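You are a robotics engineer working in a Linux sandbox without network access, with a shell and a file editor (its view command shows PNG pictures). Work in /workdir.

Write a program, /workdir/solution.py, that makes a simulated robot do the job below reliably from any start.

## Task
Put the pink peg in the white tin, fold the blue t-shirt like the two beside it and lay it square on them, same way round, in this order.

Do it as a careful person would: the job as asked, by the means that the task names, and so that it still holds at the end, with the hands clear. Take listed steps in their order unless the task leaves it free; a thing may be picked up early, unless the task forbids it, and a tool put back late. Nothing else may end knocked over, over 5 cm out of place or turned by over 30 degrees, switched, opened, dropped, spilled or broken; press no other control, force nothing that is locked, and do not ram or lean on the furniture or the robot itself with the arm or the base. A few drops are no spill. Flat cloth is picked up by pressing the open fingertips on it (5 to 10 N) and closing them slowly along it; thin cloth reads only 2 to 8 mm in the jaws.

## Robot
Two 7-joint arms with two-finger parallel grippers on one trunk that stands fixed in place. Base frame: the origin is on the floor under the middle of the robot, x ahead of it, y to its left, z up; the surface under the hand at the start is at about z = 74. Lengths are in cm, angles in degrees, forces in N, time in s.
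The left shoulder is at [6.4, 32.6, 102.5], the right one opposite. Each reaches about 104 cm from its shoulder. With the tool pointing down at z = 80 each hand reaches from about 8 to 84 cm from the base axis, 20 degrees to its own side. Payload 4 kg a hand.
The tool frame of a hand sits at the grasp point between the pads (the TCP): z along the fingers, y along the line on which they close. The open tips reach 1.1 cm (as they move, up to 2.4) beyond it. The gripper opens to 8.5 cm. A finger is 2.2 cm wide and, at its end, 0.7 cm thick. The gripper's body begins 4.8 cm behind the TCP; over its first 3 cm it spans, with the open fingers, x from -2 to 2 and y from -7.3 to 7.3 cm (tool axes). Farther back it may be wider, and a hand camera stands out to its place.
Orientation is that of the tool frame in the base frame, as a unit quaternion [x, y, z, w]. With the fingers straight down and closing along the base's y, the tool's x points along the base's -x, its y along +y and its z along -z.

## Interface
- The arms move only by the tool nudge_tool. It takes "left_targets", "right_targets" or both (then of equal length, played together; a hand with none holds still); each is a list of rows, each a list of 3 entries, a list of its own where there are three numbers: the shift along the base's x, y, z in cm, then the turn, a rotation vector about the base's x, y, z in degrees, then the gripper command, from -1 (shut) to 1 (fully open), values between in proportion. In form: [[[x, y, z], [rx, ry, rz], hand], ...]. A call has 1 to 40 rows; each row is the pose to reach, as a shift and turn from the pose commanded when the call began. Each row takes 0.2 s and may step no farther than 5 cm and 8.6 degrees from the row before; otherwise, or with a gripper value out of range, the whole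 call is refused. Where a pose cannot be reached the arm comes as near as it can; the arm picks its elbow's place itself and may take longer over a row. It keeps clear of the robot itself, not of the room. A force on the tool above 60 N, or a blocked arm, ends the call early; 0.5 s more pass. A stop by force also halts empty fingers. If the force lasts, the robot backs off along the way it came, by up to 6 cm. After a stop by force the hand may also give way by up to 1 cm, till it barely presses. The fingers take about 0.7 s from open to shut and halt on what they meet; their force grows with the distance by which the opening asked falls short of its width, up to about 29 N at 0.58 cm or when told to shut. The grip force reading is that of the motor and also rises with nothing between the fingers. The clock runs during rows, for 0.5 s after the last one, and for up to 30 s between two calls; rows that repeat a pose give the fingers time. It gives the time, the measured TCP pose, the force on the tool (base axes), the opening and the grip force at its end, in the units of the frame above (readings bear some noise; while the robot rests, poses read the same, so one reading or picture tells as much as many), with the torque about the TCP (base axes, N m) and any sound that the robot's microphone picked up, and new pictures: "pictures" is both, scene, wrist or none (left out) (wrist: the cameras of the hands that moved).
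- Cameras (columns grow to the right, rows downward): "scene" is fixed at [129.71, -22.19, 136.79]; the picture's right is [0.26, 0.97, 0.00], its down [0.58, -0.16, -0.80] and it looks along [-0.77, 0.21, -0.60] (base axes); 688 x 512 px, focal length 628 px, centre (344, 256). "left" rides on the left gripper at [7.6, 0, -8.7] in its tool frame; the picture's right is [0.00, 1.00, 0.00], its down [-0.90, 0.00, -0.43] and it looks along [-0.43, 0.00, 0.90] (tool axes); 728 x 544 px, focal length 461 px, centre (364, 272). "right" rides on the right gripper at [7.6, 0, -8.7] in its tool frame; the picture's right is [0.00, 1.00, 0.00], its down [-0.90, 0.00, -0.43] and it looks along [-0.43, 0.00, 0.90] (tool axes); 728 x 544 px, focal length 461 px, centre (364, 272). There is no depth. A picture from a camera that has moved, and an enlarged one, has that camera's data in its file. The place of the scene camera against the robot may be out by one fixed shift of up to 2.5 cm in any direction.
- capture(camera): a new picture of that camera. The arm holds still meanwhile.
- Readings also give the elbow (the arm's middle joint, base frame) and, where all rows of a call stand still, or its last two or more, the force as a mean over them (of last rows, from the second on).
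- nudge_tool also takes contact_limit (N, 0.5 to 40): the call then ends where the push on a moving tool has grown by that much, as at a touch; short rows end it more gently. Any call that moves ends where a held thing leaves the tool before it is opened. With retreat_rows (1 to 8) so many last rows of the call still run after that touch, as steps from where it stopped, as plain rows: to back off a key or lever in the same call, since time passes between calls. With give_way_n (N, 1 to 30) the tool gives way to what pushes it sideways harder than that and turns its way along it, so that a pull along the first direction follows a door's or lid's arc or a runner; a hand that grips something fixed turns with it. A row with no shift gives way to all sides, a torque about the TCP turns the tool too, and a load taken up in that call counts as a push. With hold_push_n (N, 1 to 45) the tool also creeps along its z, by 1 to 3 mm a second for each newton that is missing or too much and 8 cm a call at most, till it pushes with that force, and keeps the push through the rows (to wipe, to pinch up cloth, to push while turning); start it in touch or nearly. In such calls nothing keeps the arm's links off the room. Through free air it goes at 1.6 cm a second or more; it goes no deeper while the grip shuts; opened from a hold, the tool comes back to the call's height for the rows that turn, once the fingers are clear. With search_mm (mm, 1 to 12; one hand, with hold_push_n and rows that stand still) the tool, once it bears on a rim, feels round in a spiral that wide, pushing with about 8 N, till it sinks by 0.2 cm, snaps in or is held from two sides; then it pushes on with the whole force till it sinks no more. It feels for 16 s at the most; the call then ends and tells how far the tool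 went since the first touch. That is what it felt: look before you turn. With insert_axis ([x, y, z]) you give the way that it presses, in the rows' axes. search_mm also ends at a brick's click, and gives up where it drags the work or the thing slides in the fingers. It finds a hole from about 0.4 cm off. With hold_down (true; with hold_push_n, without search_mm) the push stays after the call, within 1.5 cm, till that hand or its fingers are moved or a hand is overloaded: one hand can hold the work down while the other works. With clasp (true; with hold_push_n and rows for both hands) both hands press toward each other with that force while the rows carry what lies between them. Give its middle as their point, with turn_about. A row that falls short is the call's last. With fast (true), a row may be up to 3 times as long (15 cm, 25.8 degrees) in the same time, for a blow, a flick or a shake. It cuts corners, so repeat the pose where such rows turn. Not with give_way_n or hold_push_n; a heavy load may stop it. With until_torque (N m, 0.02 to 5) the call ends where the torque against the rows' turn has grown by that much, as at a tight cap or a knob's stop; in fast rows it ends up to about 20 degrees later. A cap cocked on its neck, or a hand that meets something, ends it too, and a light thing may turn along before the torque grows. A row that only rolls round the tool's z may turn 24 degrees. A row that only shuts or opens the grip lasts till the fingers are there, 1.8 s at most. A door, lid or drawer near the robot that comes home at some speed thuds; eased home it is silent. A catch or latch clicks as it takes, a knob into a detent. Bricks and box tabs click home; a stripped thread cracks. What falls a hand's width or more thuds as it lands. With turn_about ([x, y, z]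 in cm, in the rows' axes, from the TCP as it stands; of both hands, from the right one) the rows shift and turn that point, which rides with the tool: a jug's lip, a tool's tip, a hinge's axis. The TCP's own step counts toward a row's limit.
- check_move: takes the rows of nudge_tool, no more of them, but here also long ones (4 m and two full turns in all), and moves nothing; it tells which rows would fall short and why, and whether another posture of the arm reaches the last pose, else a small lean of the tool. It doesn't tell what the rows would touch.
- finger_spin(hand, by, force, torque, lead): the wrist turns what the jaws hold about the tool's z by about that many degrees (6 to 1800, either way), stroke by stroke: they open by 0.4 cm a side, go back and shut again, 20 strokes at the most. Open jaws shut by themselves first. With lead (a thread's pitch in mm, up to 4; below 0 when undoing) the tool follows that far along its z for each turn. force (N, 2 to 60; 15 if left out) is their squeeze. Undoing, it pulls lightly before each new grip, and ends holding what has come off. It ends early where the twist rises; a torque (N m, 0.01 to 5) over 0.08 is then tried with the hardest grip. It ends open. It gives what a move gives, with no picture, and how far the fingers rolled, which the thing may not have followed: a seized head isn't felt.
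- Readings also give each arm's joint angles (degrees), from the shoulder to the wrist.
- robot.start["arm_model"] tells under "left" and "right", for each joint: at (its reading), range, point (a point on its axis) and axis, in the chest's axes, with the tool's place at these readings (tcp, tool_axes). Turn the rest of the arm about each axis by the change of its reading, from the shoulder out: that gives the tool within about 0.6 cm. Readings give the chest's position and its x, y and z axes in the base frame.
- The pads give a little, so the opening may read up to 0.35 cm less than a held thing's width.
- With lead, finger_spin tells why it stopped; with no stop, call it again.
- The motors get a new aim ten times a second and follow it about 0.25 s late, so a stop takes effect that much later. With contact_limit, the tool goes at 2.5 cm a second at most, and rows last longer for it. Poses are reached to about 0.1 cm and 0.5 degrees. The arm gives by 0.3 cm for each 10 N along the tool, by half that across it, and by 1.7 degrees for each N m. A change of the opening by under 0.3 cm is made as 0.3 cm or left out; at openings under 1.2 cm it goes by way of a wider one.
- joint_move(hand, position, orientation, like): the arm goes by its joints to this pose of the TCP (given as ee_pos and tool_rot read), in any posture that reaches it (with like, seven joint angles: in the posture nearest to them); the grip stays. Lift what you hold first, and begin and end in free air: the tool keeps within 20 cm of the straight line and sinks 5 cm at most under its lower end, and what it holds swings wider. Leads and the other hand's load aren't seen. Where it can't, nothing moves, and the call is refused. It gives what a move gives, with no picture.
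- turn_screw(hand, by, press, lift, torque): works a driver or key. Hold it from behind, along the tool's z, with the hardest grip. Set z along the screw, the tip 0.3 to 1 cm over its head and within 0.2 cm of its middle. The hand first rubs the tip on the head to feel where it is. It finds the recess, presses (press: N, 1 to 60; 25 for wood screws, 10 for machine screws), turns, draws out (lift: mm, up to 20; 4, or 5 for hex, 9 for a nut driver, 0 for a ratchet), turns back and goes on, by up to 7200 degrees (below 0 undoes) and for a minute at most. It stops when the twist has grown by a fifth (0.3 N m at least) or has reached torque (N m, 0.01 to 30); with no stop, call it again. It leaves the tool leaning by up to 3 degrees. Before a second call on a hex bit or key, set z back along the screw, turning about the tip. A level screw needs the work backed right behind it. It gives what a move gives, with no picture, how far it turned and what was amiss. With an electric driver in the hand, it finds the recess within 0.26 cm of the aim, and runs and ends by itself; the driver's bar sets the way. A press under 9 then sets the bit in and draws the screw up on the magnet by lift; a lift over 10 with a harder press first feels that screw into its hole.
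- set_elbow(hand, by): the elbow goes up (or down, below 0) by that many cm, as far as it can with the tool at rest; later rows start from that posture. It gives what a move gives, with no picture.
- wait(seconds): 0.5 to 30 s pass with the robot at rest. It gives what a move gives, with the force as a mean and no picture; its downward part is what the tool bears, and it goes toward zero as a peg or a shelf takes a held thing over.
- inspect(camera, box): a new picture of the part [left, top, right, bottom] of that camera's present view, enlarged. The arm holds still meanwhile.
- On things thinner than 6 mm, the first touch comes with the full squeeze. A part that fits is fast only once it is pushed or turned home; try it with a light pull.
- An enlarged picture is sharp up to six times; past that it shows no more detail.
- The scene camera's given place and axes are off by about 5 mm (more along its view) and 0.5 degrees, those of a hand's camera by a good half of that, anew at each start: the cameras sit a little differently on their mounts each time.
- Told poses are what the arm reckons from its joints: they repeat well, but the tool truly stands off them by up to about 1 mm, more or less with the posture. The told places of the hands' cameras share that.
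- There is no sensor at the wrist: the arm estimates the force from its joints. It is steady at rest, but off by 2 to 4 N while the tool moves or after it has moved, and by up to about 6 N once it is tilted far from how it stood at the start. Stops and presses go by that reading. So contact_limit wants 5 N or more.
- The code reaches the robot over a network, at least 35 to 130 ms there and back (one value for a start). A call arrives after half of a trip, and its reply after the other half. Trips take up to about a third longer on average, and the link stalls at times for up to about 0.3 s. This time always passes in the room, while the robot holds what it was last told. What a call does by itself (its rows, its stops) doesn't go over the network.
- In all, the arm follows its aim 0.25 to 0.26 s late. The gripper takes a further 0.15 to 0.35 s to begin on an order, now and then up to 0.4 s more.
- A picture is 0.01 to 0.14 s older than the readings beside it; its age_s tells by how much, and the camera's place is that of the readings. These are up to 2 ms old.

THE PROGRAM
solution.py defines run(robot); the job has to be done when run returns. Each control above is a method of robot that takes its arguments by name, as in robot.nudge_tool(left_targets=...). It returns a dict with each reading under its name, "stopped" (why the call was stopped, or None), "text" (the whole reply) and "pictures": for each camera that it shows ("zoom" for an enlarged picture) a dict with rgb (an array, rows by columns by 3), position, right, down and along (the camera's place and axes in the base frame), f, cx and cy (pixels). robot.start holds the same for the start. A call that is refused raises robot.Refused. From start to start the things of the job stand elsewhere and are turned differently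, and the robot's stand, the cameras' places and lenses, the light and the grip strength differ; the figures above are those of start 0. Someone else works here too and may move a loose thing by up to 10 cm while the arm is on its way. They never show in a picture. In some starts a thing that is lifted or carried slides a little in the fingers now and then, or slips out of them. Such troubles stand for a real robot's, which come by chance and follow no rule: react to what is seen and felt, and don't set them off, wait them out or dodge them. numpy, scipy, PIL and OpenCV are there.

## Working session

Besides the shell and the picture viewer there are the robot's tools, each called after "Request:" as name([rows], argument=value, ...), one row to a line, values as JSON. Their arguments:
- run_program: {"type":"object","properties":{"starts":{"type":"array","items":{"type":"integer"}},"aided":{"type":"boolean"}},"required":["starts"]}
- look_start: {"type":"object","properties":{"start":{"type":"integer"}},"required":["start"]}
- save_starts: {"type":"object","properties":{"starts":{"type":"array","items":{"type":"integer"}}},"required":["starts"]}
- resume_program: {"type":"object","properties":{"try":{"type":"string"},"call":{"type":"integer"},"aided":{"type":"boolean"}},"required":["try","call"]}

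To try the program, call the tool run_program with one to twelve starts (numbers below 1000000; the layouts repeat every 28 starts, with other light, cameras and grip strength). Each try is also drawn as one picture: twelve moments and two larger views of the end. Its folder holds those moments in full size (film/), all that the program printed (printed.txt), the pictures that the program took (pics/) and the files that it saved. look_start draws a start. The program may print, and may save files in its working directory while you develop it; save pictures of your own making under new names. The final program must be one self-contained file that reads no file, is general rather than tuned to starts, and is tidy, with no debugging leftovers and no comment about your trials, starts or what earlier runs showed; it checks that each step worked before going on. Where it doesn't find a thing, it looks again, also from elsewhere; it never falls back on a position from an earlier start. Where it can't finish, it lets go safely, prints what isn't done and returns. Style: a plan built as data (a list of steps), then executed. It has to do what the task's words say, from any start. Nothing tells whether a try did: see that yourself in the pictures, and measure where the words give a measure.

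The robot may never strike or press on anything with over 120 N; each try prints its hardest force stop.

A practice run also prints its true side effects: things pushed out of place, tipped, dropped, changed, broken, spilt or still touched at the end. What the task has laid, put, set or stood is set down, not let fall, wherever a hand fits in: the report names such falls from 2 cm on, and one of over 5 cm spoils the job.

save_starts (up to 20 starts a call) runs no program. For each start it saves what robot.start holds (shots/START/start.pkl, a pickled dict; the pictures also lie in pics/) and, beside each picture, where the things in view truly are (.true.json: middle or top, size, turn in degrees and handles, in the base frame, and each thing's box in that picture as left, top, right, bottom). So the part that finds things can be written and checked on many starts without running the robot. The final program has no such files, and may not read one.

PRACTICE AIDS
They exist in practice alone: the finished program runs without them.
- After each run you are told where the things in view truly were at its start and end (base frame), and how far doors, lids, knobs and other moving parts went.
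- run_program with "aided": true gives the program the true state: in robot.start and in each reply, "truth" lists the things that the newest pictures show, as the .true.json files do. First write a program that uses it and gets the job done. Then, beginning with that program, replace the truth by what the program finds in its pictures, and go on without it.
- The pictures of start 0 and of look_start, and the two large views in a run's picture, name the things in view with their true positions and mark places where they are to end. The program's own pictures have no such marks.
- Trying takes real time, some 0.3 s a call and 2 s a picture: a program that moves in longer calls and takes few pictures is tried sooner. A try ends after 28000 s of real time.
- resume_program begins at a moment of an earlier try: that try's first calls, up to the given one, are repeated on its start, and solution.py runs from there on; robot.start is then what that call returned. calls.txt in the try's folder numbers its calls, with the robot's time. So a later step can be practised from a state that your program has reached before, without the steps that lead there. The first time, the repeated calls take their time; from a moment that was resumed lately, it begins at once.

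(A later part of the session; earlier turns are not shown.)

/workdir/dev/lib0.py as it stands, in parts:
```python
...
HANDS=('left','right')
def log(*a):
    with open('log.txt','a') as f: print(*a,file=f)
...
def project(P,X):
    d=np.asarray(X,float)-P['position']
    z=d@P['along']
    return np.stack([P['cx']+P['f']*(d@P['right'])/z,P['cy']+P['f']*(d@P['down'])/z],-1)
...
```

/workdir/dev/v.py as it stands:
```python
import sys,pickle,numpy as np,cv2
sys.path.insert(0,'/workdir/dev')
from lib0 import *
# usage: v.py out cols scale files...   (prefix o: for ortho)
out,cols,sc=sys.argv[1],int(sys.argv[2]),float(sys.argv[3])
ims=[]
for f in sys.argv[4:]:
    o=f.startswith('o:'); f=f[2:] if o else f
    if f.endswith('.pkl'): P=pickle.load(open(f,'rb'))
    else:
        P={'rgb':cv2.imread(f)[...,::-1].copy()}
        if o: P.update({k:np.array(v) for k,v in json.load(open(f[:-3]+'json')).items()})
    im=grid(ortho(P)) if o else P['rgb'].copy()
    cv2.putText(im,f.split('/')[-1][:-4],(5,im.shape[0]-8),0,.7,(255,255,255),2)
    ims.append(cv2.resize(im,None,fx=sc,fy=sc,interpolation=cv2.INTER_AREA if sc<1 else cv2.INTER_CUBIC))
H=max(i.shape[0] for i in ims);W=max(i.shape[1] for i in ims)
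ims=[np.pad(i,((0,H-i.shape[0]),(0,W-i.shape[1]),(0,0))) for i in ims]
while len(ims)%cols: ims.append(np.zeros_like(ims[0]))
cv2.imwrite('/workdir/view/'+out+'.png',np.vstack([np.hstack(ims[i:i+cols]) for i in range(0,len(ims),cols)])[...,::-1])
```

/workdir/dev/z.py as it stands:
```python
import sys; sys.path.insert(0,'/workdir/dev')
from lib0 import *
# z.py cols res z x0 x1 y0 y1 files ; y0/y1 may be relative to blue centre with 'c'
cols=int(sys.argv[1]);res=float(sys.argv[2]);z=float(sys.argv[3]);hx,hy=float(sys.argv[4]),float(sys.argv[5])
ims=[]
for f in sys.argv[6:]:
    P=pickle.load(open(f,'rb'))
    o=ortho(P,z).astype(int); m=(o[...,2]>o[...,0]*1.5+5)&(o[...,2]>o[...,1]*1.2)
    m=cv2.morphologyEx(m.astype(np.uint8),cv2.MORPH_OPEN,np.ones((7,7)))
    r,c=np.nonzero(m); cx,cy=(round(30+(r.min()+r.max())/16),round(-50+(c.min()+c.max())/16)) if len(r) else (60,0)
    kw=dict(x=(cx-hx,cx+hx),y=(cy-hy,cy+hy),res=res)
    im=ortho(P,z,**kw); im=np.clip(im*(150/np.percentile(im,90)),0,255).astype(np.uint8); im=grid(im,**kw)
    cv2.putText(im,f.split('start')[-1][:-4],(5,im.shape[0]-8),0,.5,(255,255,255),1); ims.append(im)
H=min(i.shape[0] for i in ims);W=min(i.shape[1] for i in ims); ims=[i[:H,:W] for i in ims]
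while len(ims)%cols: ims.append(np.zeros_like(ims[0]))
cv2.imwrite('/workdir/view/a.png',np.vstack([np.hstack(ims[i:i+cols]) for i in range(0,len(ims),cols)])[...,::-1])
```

View /workdir/view/a.png

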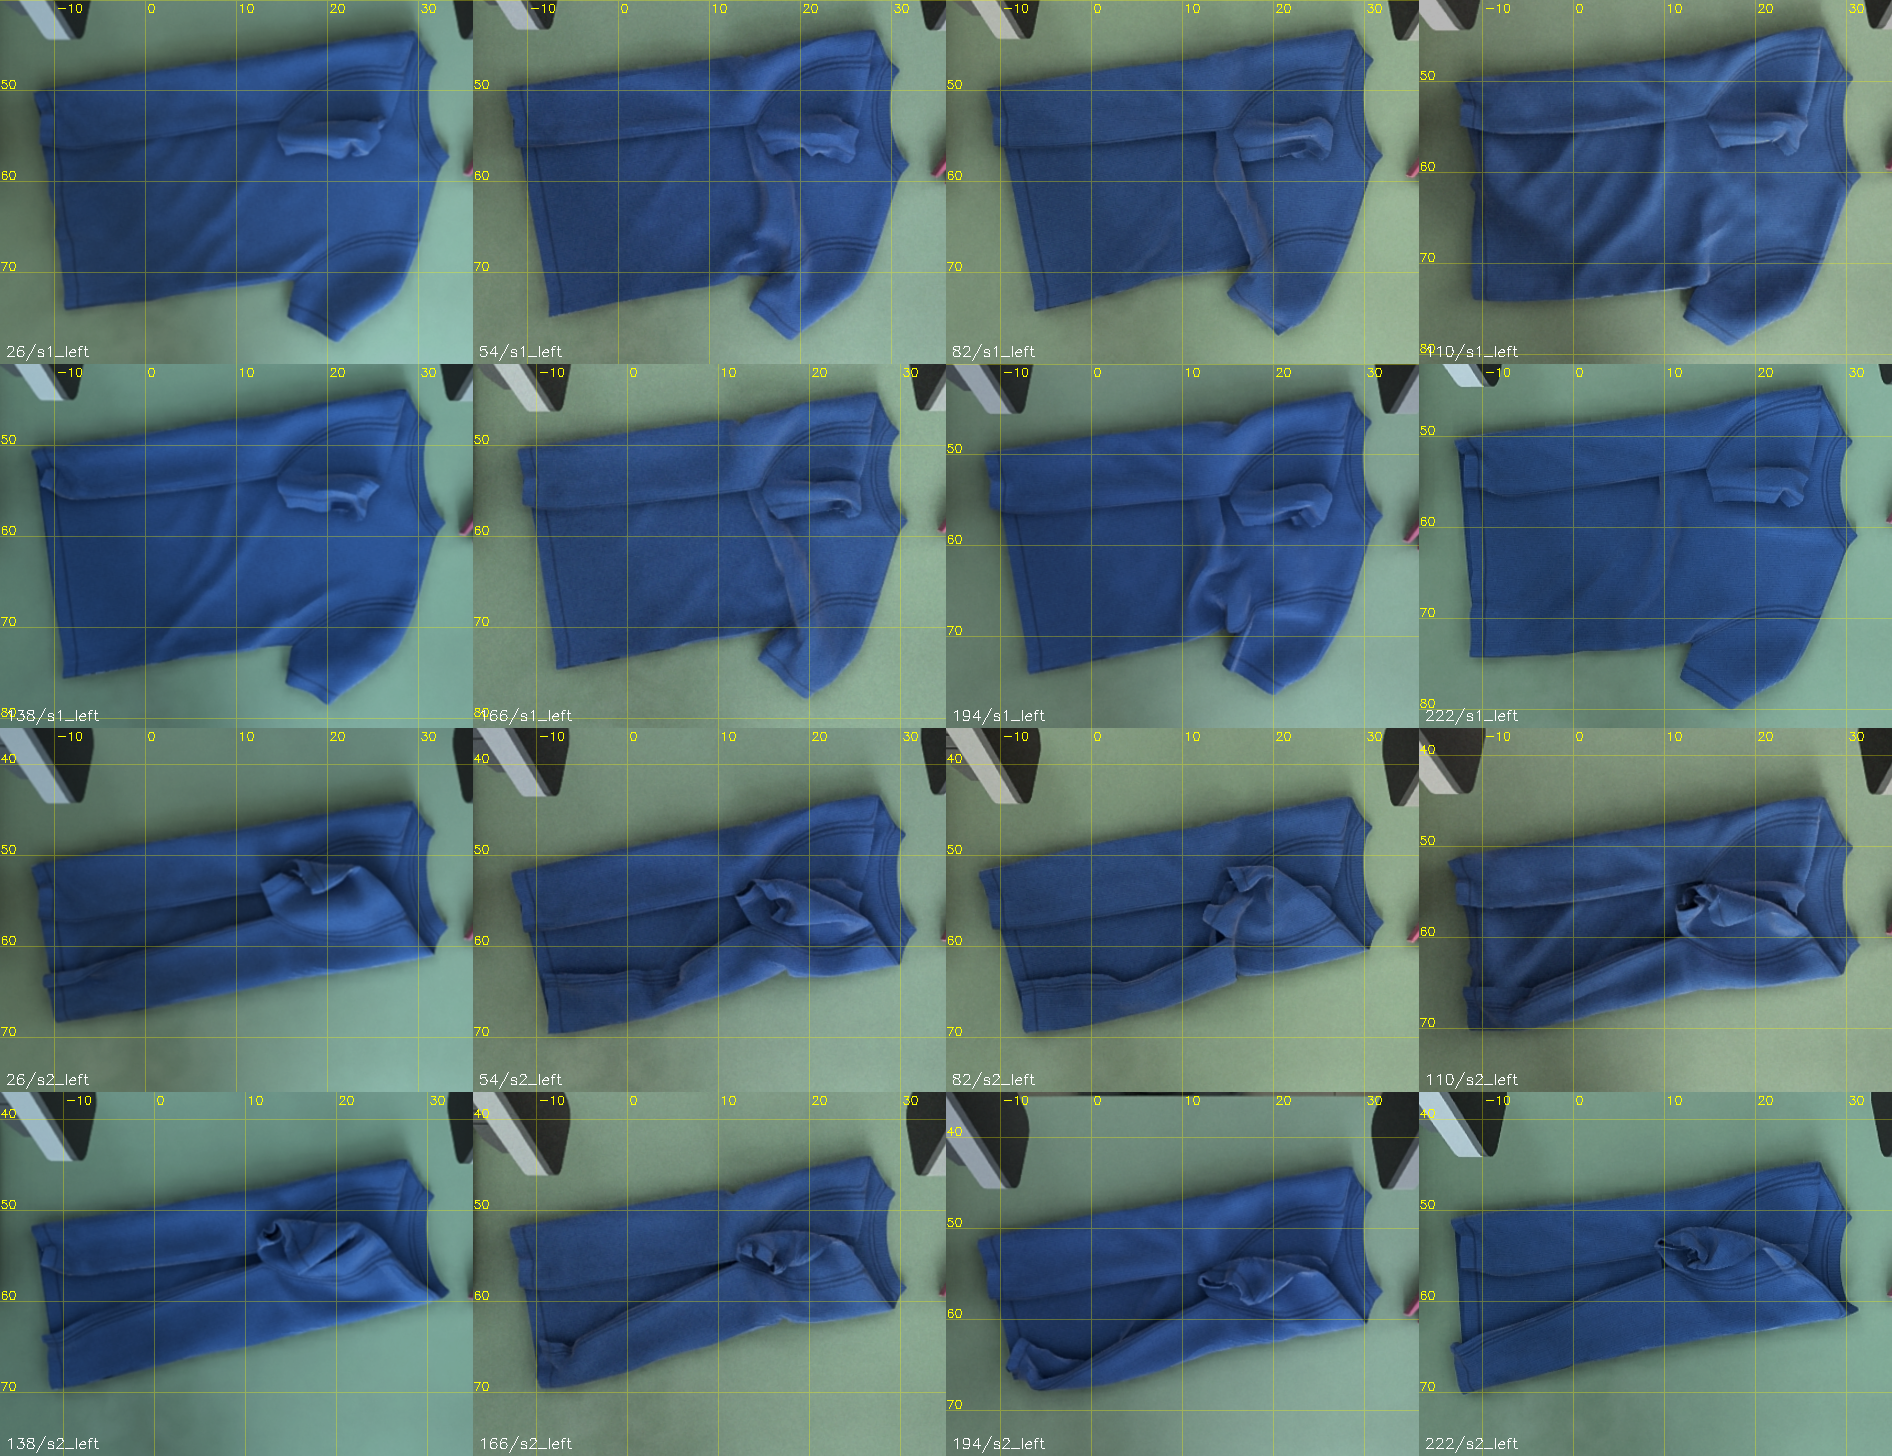

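```bash
cd /workdir; python3 dev/z.py 4 0.08 75.5 16 17 runs/007_start{26,54,82,110,138,166,194,222}/s3_left.pkl;  cp view/a.png view/b.png; python3 dev/z.py 4 0.08 79 16 17 runs/007_start{26,54,82,110,138,166,194,222}/s4_right.pkl; python3 -c "
import cv2,numpy as np
cv2.imwrite('view/a.png',np.vstack([cv2.imread('view/b.png'),cv2.imread('view/a.png')]))"; for s in 26 138; do grep -E '^\[(close|half|put)|^[a-z]' runs/007_start$s/log.txt | sed 's/ F=[^w]*w/ w/g'| cut -c1-200;  grep 'truth s[34]' runs/007_start$s/log.txt | grep -o "top_z': [0-9.]*"; done
```

```text
[close] t=26.7 stop=None | l p=[69.4, -7.0, 76.6] w=0.28 j=[17, 89, -95, 36, 95, 84, -11] | r p=[46.7, 6.2, 76.6] w=0.36 j=[30, 55, -26, 79, 26, 52, -75]
frame [56.  11.3] 100
fold1 [  0.01916408 -10.16038899]
far hem -0.7580465638146378 24.3499861250432 tip 28.162266173747494 32.50541595185602 collar 43.58043080536936 3.715979444500731
[close] t=57.5 stop=None | l p=[75.9, 19.8, 76.6] w=0.44 j=[0, 86, -85, 27, 83, 91, 35] | r p=[72.6, -7.7, 76.6] w=0.28 j=[13, 78, -43, 27, 43, 82, 68]
strip [-0.00748177  0.83728878] [-0.02757001 18.8394011 ]
hem -0.9183793907466479 top 43.30720861839098 hw 8.639467999703403
[close] t=78.3 stop=None | l p=[59.5, 30.9, 76.8] w=0.36 j=[-32, 79, -81, 86, 78, 82, -62] | r p=[45.7, 28.6, 77.0] w=0.28 j=[50, 63, -24, 64, 45, 42, -48]
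[half] t=82.8 stop=None | l p=[65.8, -6.7, 79.0] w=0.16 j=[20, 81, -76, 34, 76, 86, -64] | r p=[51.5, -10.1, 78.6] w=0.28 j=[-6, 45, -34, 114, 39, 9, -12]
pack [-0.02893993 -9.28417596] [-0.01991262  8.78590368] -3.6892516132275106 19.802119362801545
[close] t=99.0 stop=None | l p=[66.1, -8.9, 76.6] w=0.64 j=[17, 84, -80, 44, 82, 78, -25] | r p=[52.9, -12.1, 76.8] w=0.76 j=[-5, 47, -29, 114, 51, 5, -7]
[put] t=108.4 stop=None | l p=[57.3, -19.6, 81.8] w=0.64 j=[25, 80, -80, 40, 69, 78, -76] | r p=[57.3, -34.1, 81.7] w=0.76 j=[-35, 58, -52, 82, 31, 64, 85]
top_z': 78.9
top_z': 83.0
top_z': 83.0
[close] t=25.7 stop=None | l p=[69.4, -6.8, 76.7] w=0.32 j=[17, 87, -90, 36, 91, 82, -11] | r p=[46.8, 6.3, 76.6] w=0.32 j=[30, 55, -25, 79, 27, 52, -75]
frame [56.  11.3] 100
fold1 [ 0.01396075 -9.49357757]
far hem -1.4769522633419367 25.05283150113567 tip 27.106364388476067 32.692934123545335 collar 42.8451337712723 4.225099758257955
[close] t=55.5 stop=None | l p=[77.0, 19.4, 76.6] w=0.28 j=[0, 85, -79, 28, 79, 88, -27] | r p=[74.1, -7.9, 76.6] w=0.2 j=[11, 75, -36, 33, 34, 73, 14]
strip [-0.01568405  1.13064768] [-0.06137622 18.90866426]
hem -1.9858845231088207 top 42.15577451952233 hw 8.066549077075026
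[close] t=76.6 stop=None | l p=[58.6, 30.4, 76.8] w=0.2 j=[-32, 83, -88, 88, 83, 88, -21] | r p=[46.5, 27.3, 76.9] w=0.48 j=[42, 62, -30, 69, 46, 37, -30]
[half] t=80.9 stop=None | l p=[66.3, -8.0, 79.0] w=0.2 j=[21, 83, -83, 34, 82, 86, -21] | r p=[53.1, -10.9, 78.4] w=0.44 j=[-18, 56, -49, 103, 38, 27, 12]
pack [ 0.15514328 -9.98195545] [-0.15686729 10.14654416] -9.827818801573429 15.765624592582798
[close] t=97.2 stop=None | l p=[69.3, -14.8, 76.7] w=0.28 j=[28, 85, -75, 24, 79, 75, -18] | r p=[53.9, -16.8, 77.5] w=3.36 j=[-17, 48, -37, 113, 47, 10, 6]
[put] t=104.6 stop=None | l p=[57.9, -19.0, 81.8] w=0.28 j=[24, 78, -74, 41, 63, 76, -75] | r p=[57.8, -34.7, 81.7] w=3.36 j=[-40, 66, -67, 80, 46, 71, 76]
top_z': 78.1
top_z': 81.5
top_z': 81.5
```

View /workdir/view/a.png

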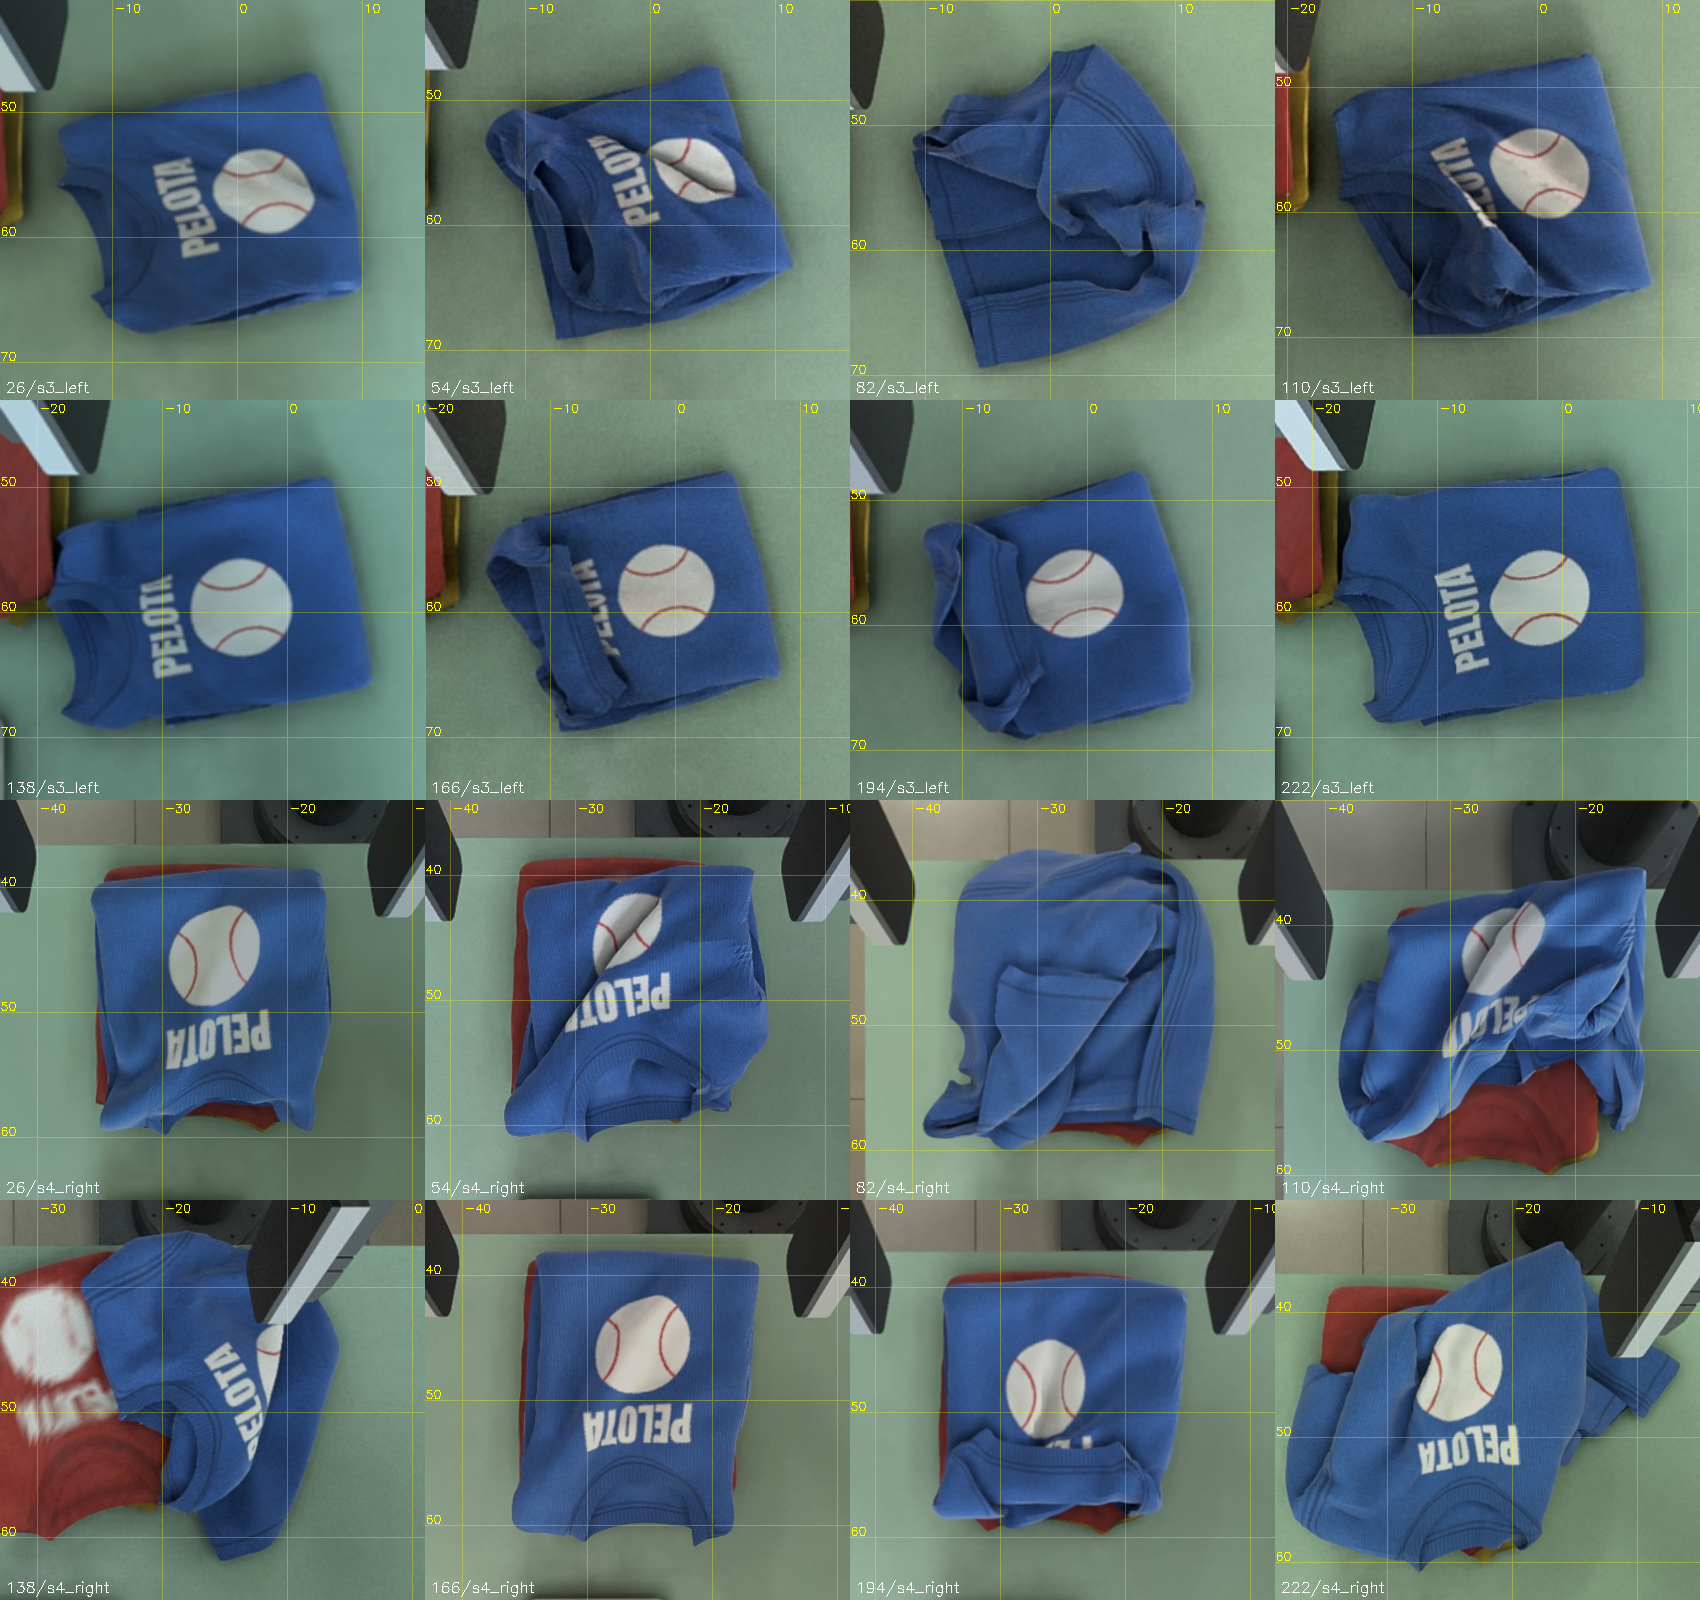

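```bash
cd /workdir
cd runs; python3 ../dev/v.py a 4 0.6 $(for s in 26 82 138 166; do echo 007_start$s/r0_left.pkl 007_start$s/r1_left.pkl 007_start$s/r0_right.pkl 007_start$s/r1_right.pkl; done) 007_start26/q0_left.pkl 007_start26/q1_left.pkl 007_start26/t0_left.pkl 007_start26/t1_left.pkl; for s in 26 54 82 110 138 166 194 222; do echo $s $(grep -E '^\[(close|fold2|half|put)' 007_start$s/log.txt | grep -o ' w=[0-9.]*'); done
```

```text
26 w=0.28 w=0.36 w=0.44 w=0.28 w=0.44 w=0.28 w=0.36 w=0.28 w=0.16 w=0.28 w=0.64 w=0.76 w=0.64 w=0.76
54 w=0.29 w=0.29 w=0.29 w=0.26 w=0.29 w=0.19 w=0.16 w=0.32 w=0.16 w=0.32 w=0.45 w=0.51 w=0.45 w=0.51
82 w=0.33 w=0.35 w=0.4 w=0.2 w=0.4 w=0.2 w=0.0 w=0.33 w=0.0 w=0.33 w=0.48 w=0.84 w=0.44 w=0.79
110 w=0.29 w=0.29 w=0.19 w=0.19 w=0.19 w=0.19 w=0.43 w=0.43 w=0.17 w=0.41 w=0.19 w=0.41 w=0.19 w=0.41
138 w=0.32 w=0.32 w=0.28 w=0.2 w=0.28 w=0.2 w=0.2 w=0.48 w=0.2 w=0.44 w=0.28 w=3.36 w=0.28 w=3.36
166 w=0.32 w=0.41 w=0.41 w=0.23 w=0.41 w=0.23 w=0.35 w=0.49 w=0.35 w=0.43 w=0.67 w=0.64 w=0.61 w=0.61
194 w=0.29 w=0.36 w=0.5 w=0.25 w=0.32 w=0.25 w=0.29 w=0.43 w=0.29 w=0.43 w=0.79 w=0.94 w=0.72 w=0.79
222 w=0.4 w=0.32 w=0.32 w=0.2 w=0.32 w=0.2 w=0.4 w=0.32 w=0.4 w=0.28 w=0.32 w=0.32 w=0.32 w=0.32
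```

View /workdir/view/a.png

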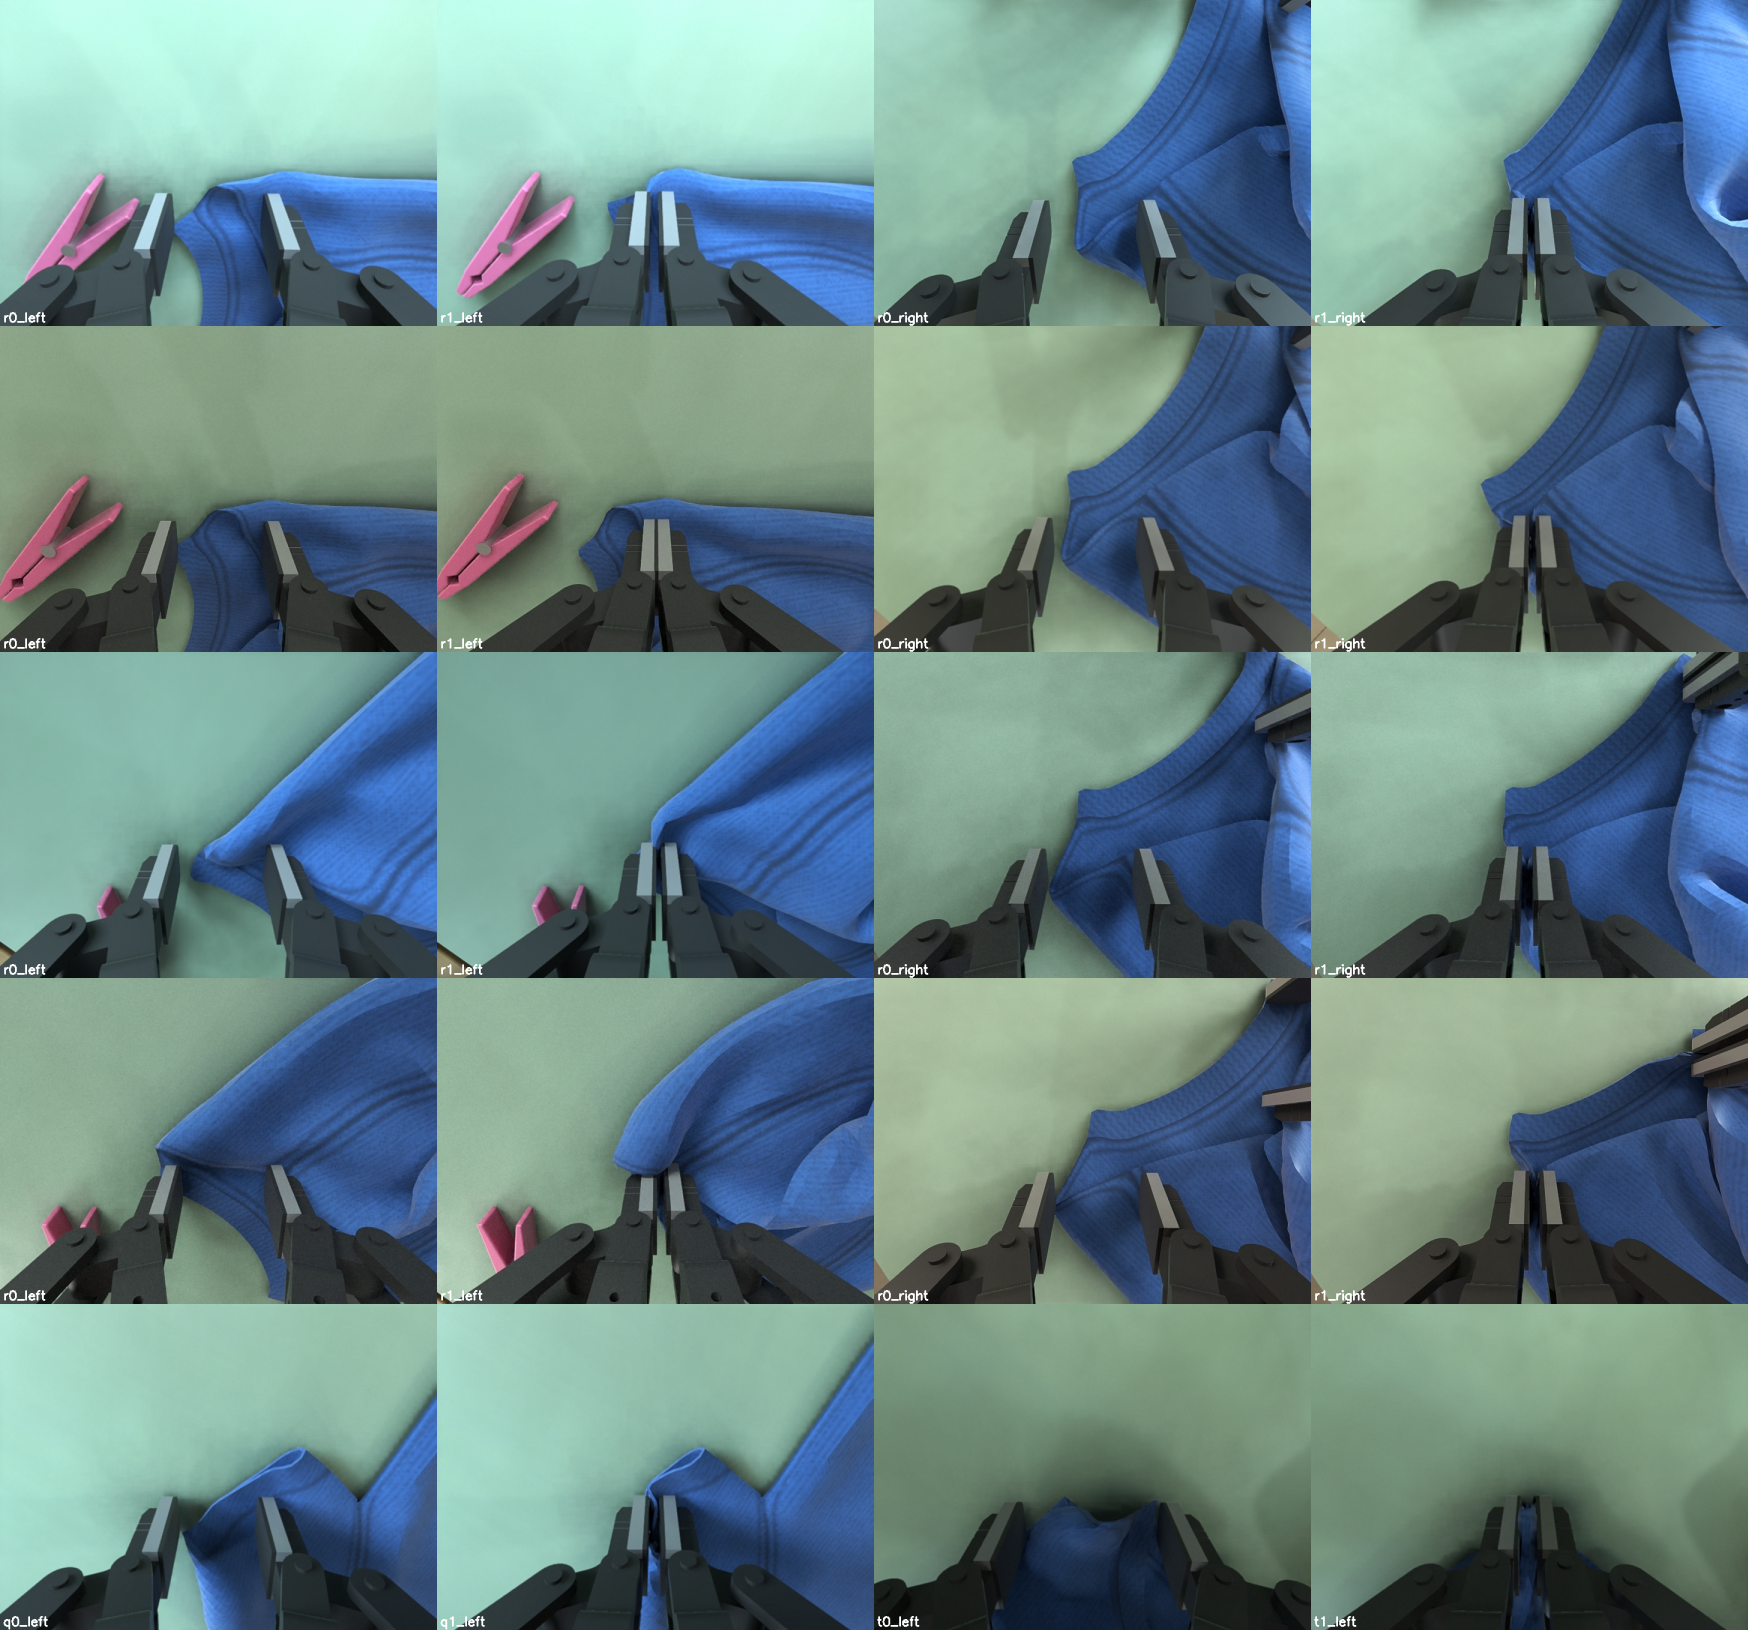

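```bash
cd /workdir
cat > dev/col.py <<'E'
import sys; sys.path.insert(0,'/workdir/dev')
from lib0 import *
S={}
for s in range(32):
    d=pickle.load(open(f'shots/{s}/start.pkl','rb')); T={}
    for c in ('scene','left','right'):
        for t in json.load(open(f'shots/{s}/pics/000_{c}.true.json'))['things']: T[t['name']]=t
    oc=np.array(T['blue t-shirt']['own_corners']); r=np.array(T['folded red t-shirt']['centre']); pg=T['pink peg']
    tin=np.array(T.get('white tin',{}).get('centre') or T['pelota tin']['top'])
    pts={'blue':oc[1]+[6,3,0],'table':oc[1]+[3,-6,0],'red':r+[-3,6.5,1],'pink':np.array(pg['centre'])+[0,0,.7],'tin':np.r_[tin[:2],74.4]}
    for c,P in d['pictures'].items():
        f=P['rgb'].astype(float)+4
        L=np.stack([np.log(f[...,0]/f[...,1]),np.log(f[...,2]/f[...,1]),f.max(2)],-1)
        for k,p in pts.items():
            u,v=np.round(project(P,p)).astype(int)
            if 12<u<f.shape[1]-12 and 12<v<(330 if c!='scene' else 500):
                if k=='pink':
                    w=L[v-12:v+12,u-12:u+12].reshape(-1,3); x=np.median(w[np.argsort(-w[:,0])[:60]],0)
                else: x=np.median(L[v-3:v+4,u-3:u+4].reshape(-1,3),0)
                S.setdefault((k,c=='scene'),[]).append(x)
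for k in sorted(S):
    a=np.array(S[k]); print(k,len(a),'R/G',np.round(np.percentile(a[:,0],[0,10,50,90,100]),2),'B/G',np.round(np.percentile(a[:,1],[0,10,50,90,100]),2),'V',np.round(np.percentile(a[:,2],[0,50,100])))
print(sorted(set(round(pickle.load(open(f'shots/{s}/start.pkl','rb'))['pictures']['left']['f']) for s in range(32))))
print(sorted(set(pickle.load(open(f'shots/{s}/start.pkl','rb'))['pictures']['left']['rgb'].shape for s in range(32))))
for s in range(0,32,4):
    d=pickle.load(open(f'shots/{s}/start.pkl','rb'))
    for h in HANDS:
        P=d['pictures'][h]; R=Rot.from_quat(d[h+'_tool_rot']).as_matrix()
        print(s,h,np.round(R.T@(P['position']-d[h+'_ee_pos']),2),np.round(R.T@P['along'],3),P['f'],end=' | ')
    print()
E
python3 dev/col.py
```

```text
('blue', False) 60 R/G [-0.57 -0.49 -0.44 -0.39 -0.28] B/G [0.39 0.43 0.48 0.52 0.58] V [101. 129. 190.]
('blue', True) 32 R/G [-0.54 -0.47 -0.42 -0.36 -0.35] B/G [0.41 0.42 0.46 0.5  0.53] V [ 82. 124. 167.]
('pink', False) 30 R/G [0.49 0.58 0.65 0.85 0.92] B/G [0.23 0.27 0.32 0.39 0.5 ] V [ 49. 166. 226.]
('pink', True) 32 R/G [0.48 0.55 0.66 0.76 0.88] B/G [0.18 0.24 0.32 0.39 0.42] V [ 76. 148. 231.]
('red', False) 32 R/G [0.79 0.85 0.89 0.94 0.98] B/G [-0.21 -0.17 -0.13 -0.09 -0.02] V [ 92. 132. 173.]
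('red', True) 32 R/G [0.47 0.72 0.83 0.88 0.95] B/G [-0.17 -0.15 -0.12 -0.06 -0.04] V [102. 126. 166.]
('table', False) 44 R/G [-0.3  -0.23 -0.19 -0.14 -0.07] B/G [-0.22 -0.2  -0.16 -0.12 -0.04] V [118. 154. 199.]
('table', True) 32 R/G [-0.32 -0.23 -0.19 -0.15 -0.12] B/G [-0.23 -0.19 -0.17 -0.13 -0.08] V [106. 145. 212.]
('tin', True) 32 R/G [-0.14 -0.06 -0.02  0.03  0.05] B/G [-0.13 -0.12 -0.08 -0.03 -0.01] V [117. 176. 248.]
[461]
[(544, 728, 3)]
0 left [ 7.7  -0.11 -8.65] [-0.43   0.001  0.903] 460.7 | 0 right [ 7.6   0.02 -8.63] [-0.431  0.001  0.903] 460.7 | 
4 left [ 7.72  0.05 -8.64] [-0.43  -0.     0.903] 460.7 | 4 right [ 7.61 -0.06 -8.66] [-0.431 -0.     0.902] 460.7 | 
8 left [ 7.68  0.04 -8.65] [-0.428 -0.002  0.904] 460.7 | 8 right [ 7.58 -0.04 -8.68] [-0.428 -0.002  0.904] 460.7 | 
12 left [ 7.55 -0.08 -8.64] [-0.431 -0.001  0.903] 460.7 | 12 right [ 7.69  0.04 -8.68] [-0.43  -0.001  0.902] 460.7 | 
16 left [ 7.73 -0.08 -8.63] [-0.43  -0.     0.903] 460.7 | 16 right [ 7.51 -0.02 -8.68] [-0.43  -0.001  0.903] 460.7 | 
20 left [ 7.53 -0.07 -8.63] [-0.43   0.001  0.903] 460.7 | 20 right [ 7.62  0.08 -8.7 ] [-0.43   0.     0.903] 460.7 | 
24 left [ 7.56  0.09 -8.63] [-0.431 -0.001  0.902] 460.7 | 24 right [ 7.7  -0.05 -8.68] [-0.431  0.     0.902] 460.7 | 
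28 left [ 7.76 -0.04 -8.64] [-0.43   0.001  0.903] 460.7 | 28 right [ 7.54  0.   -8.71] [-0.43   0.002  0.903] 460.7 | 
```

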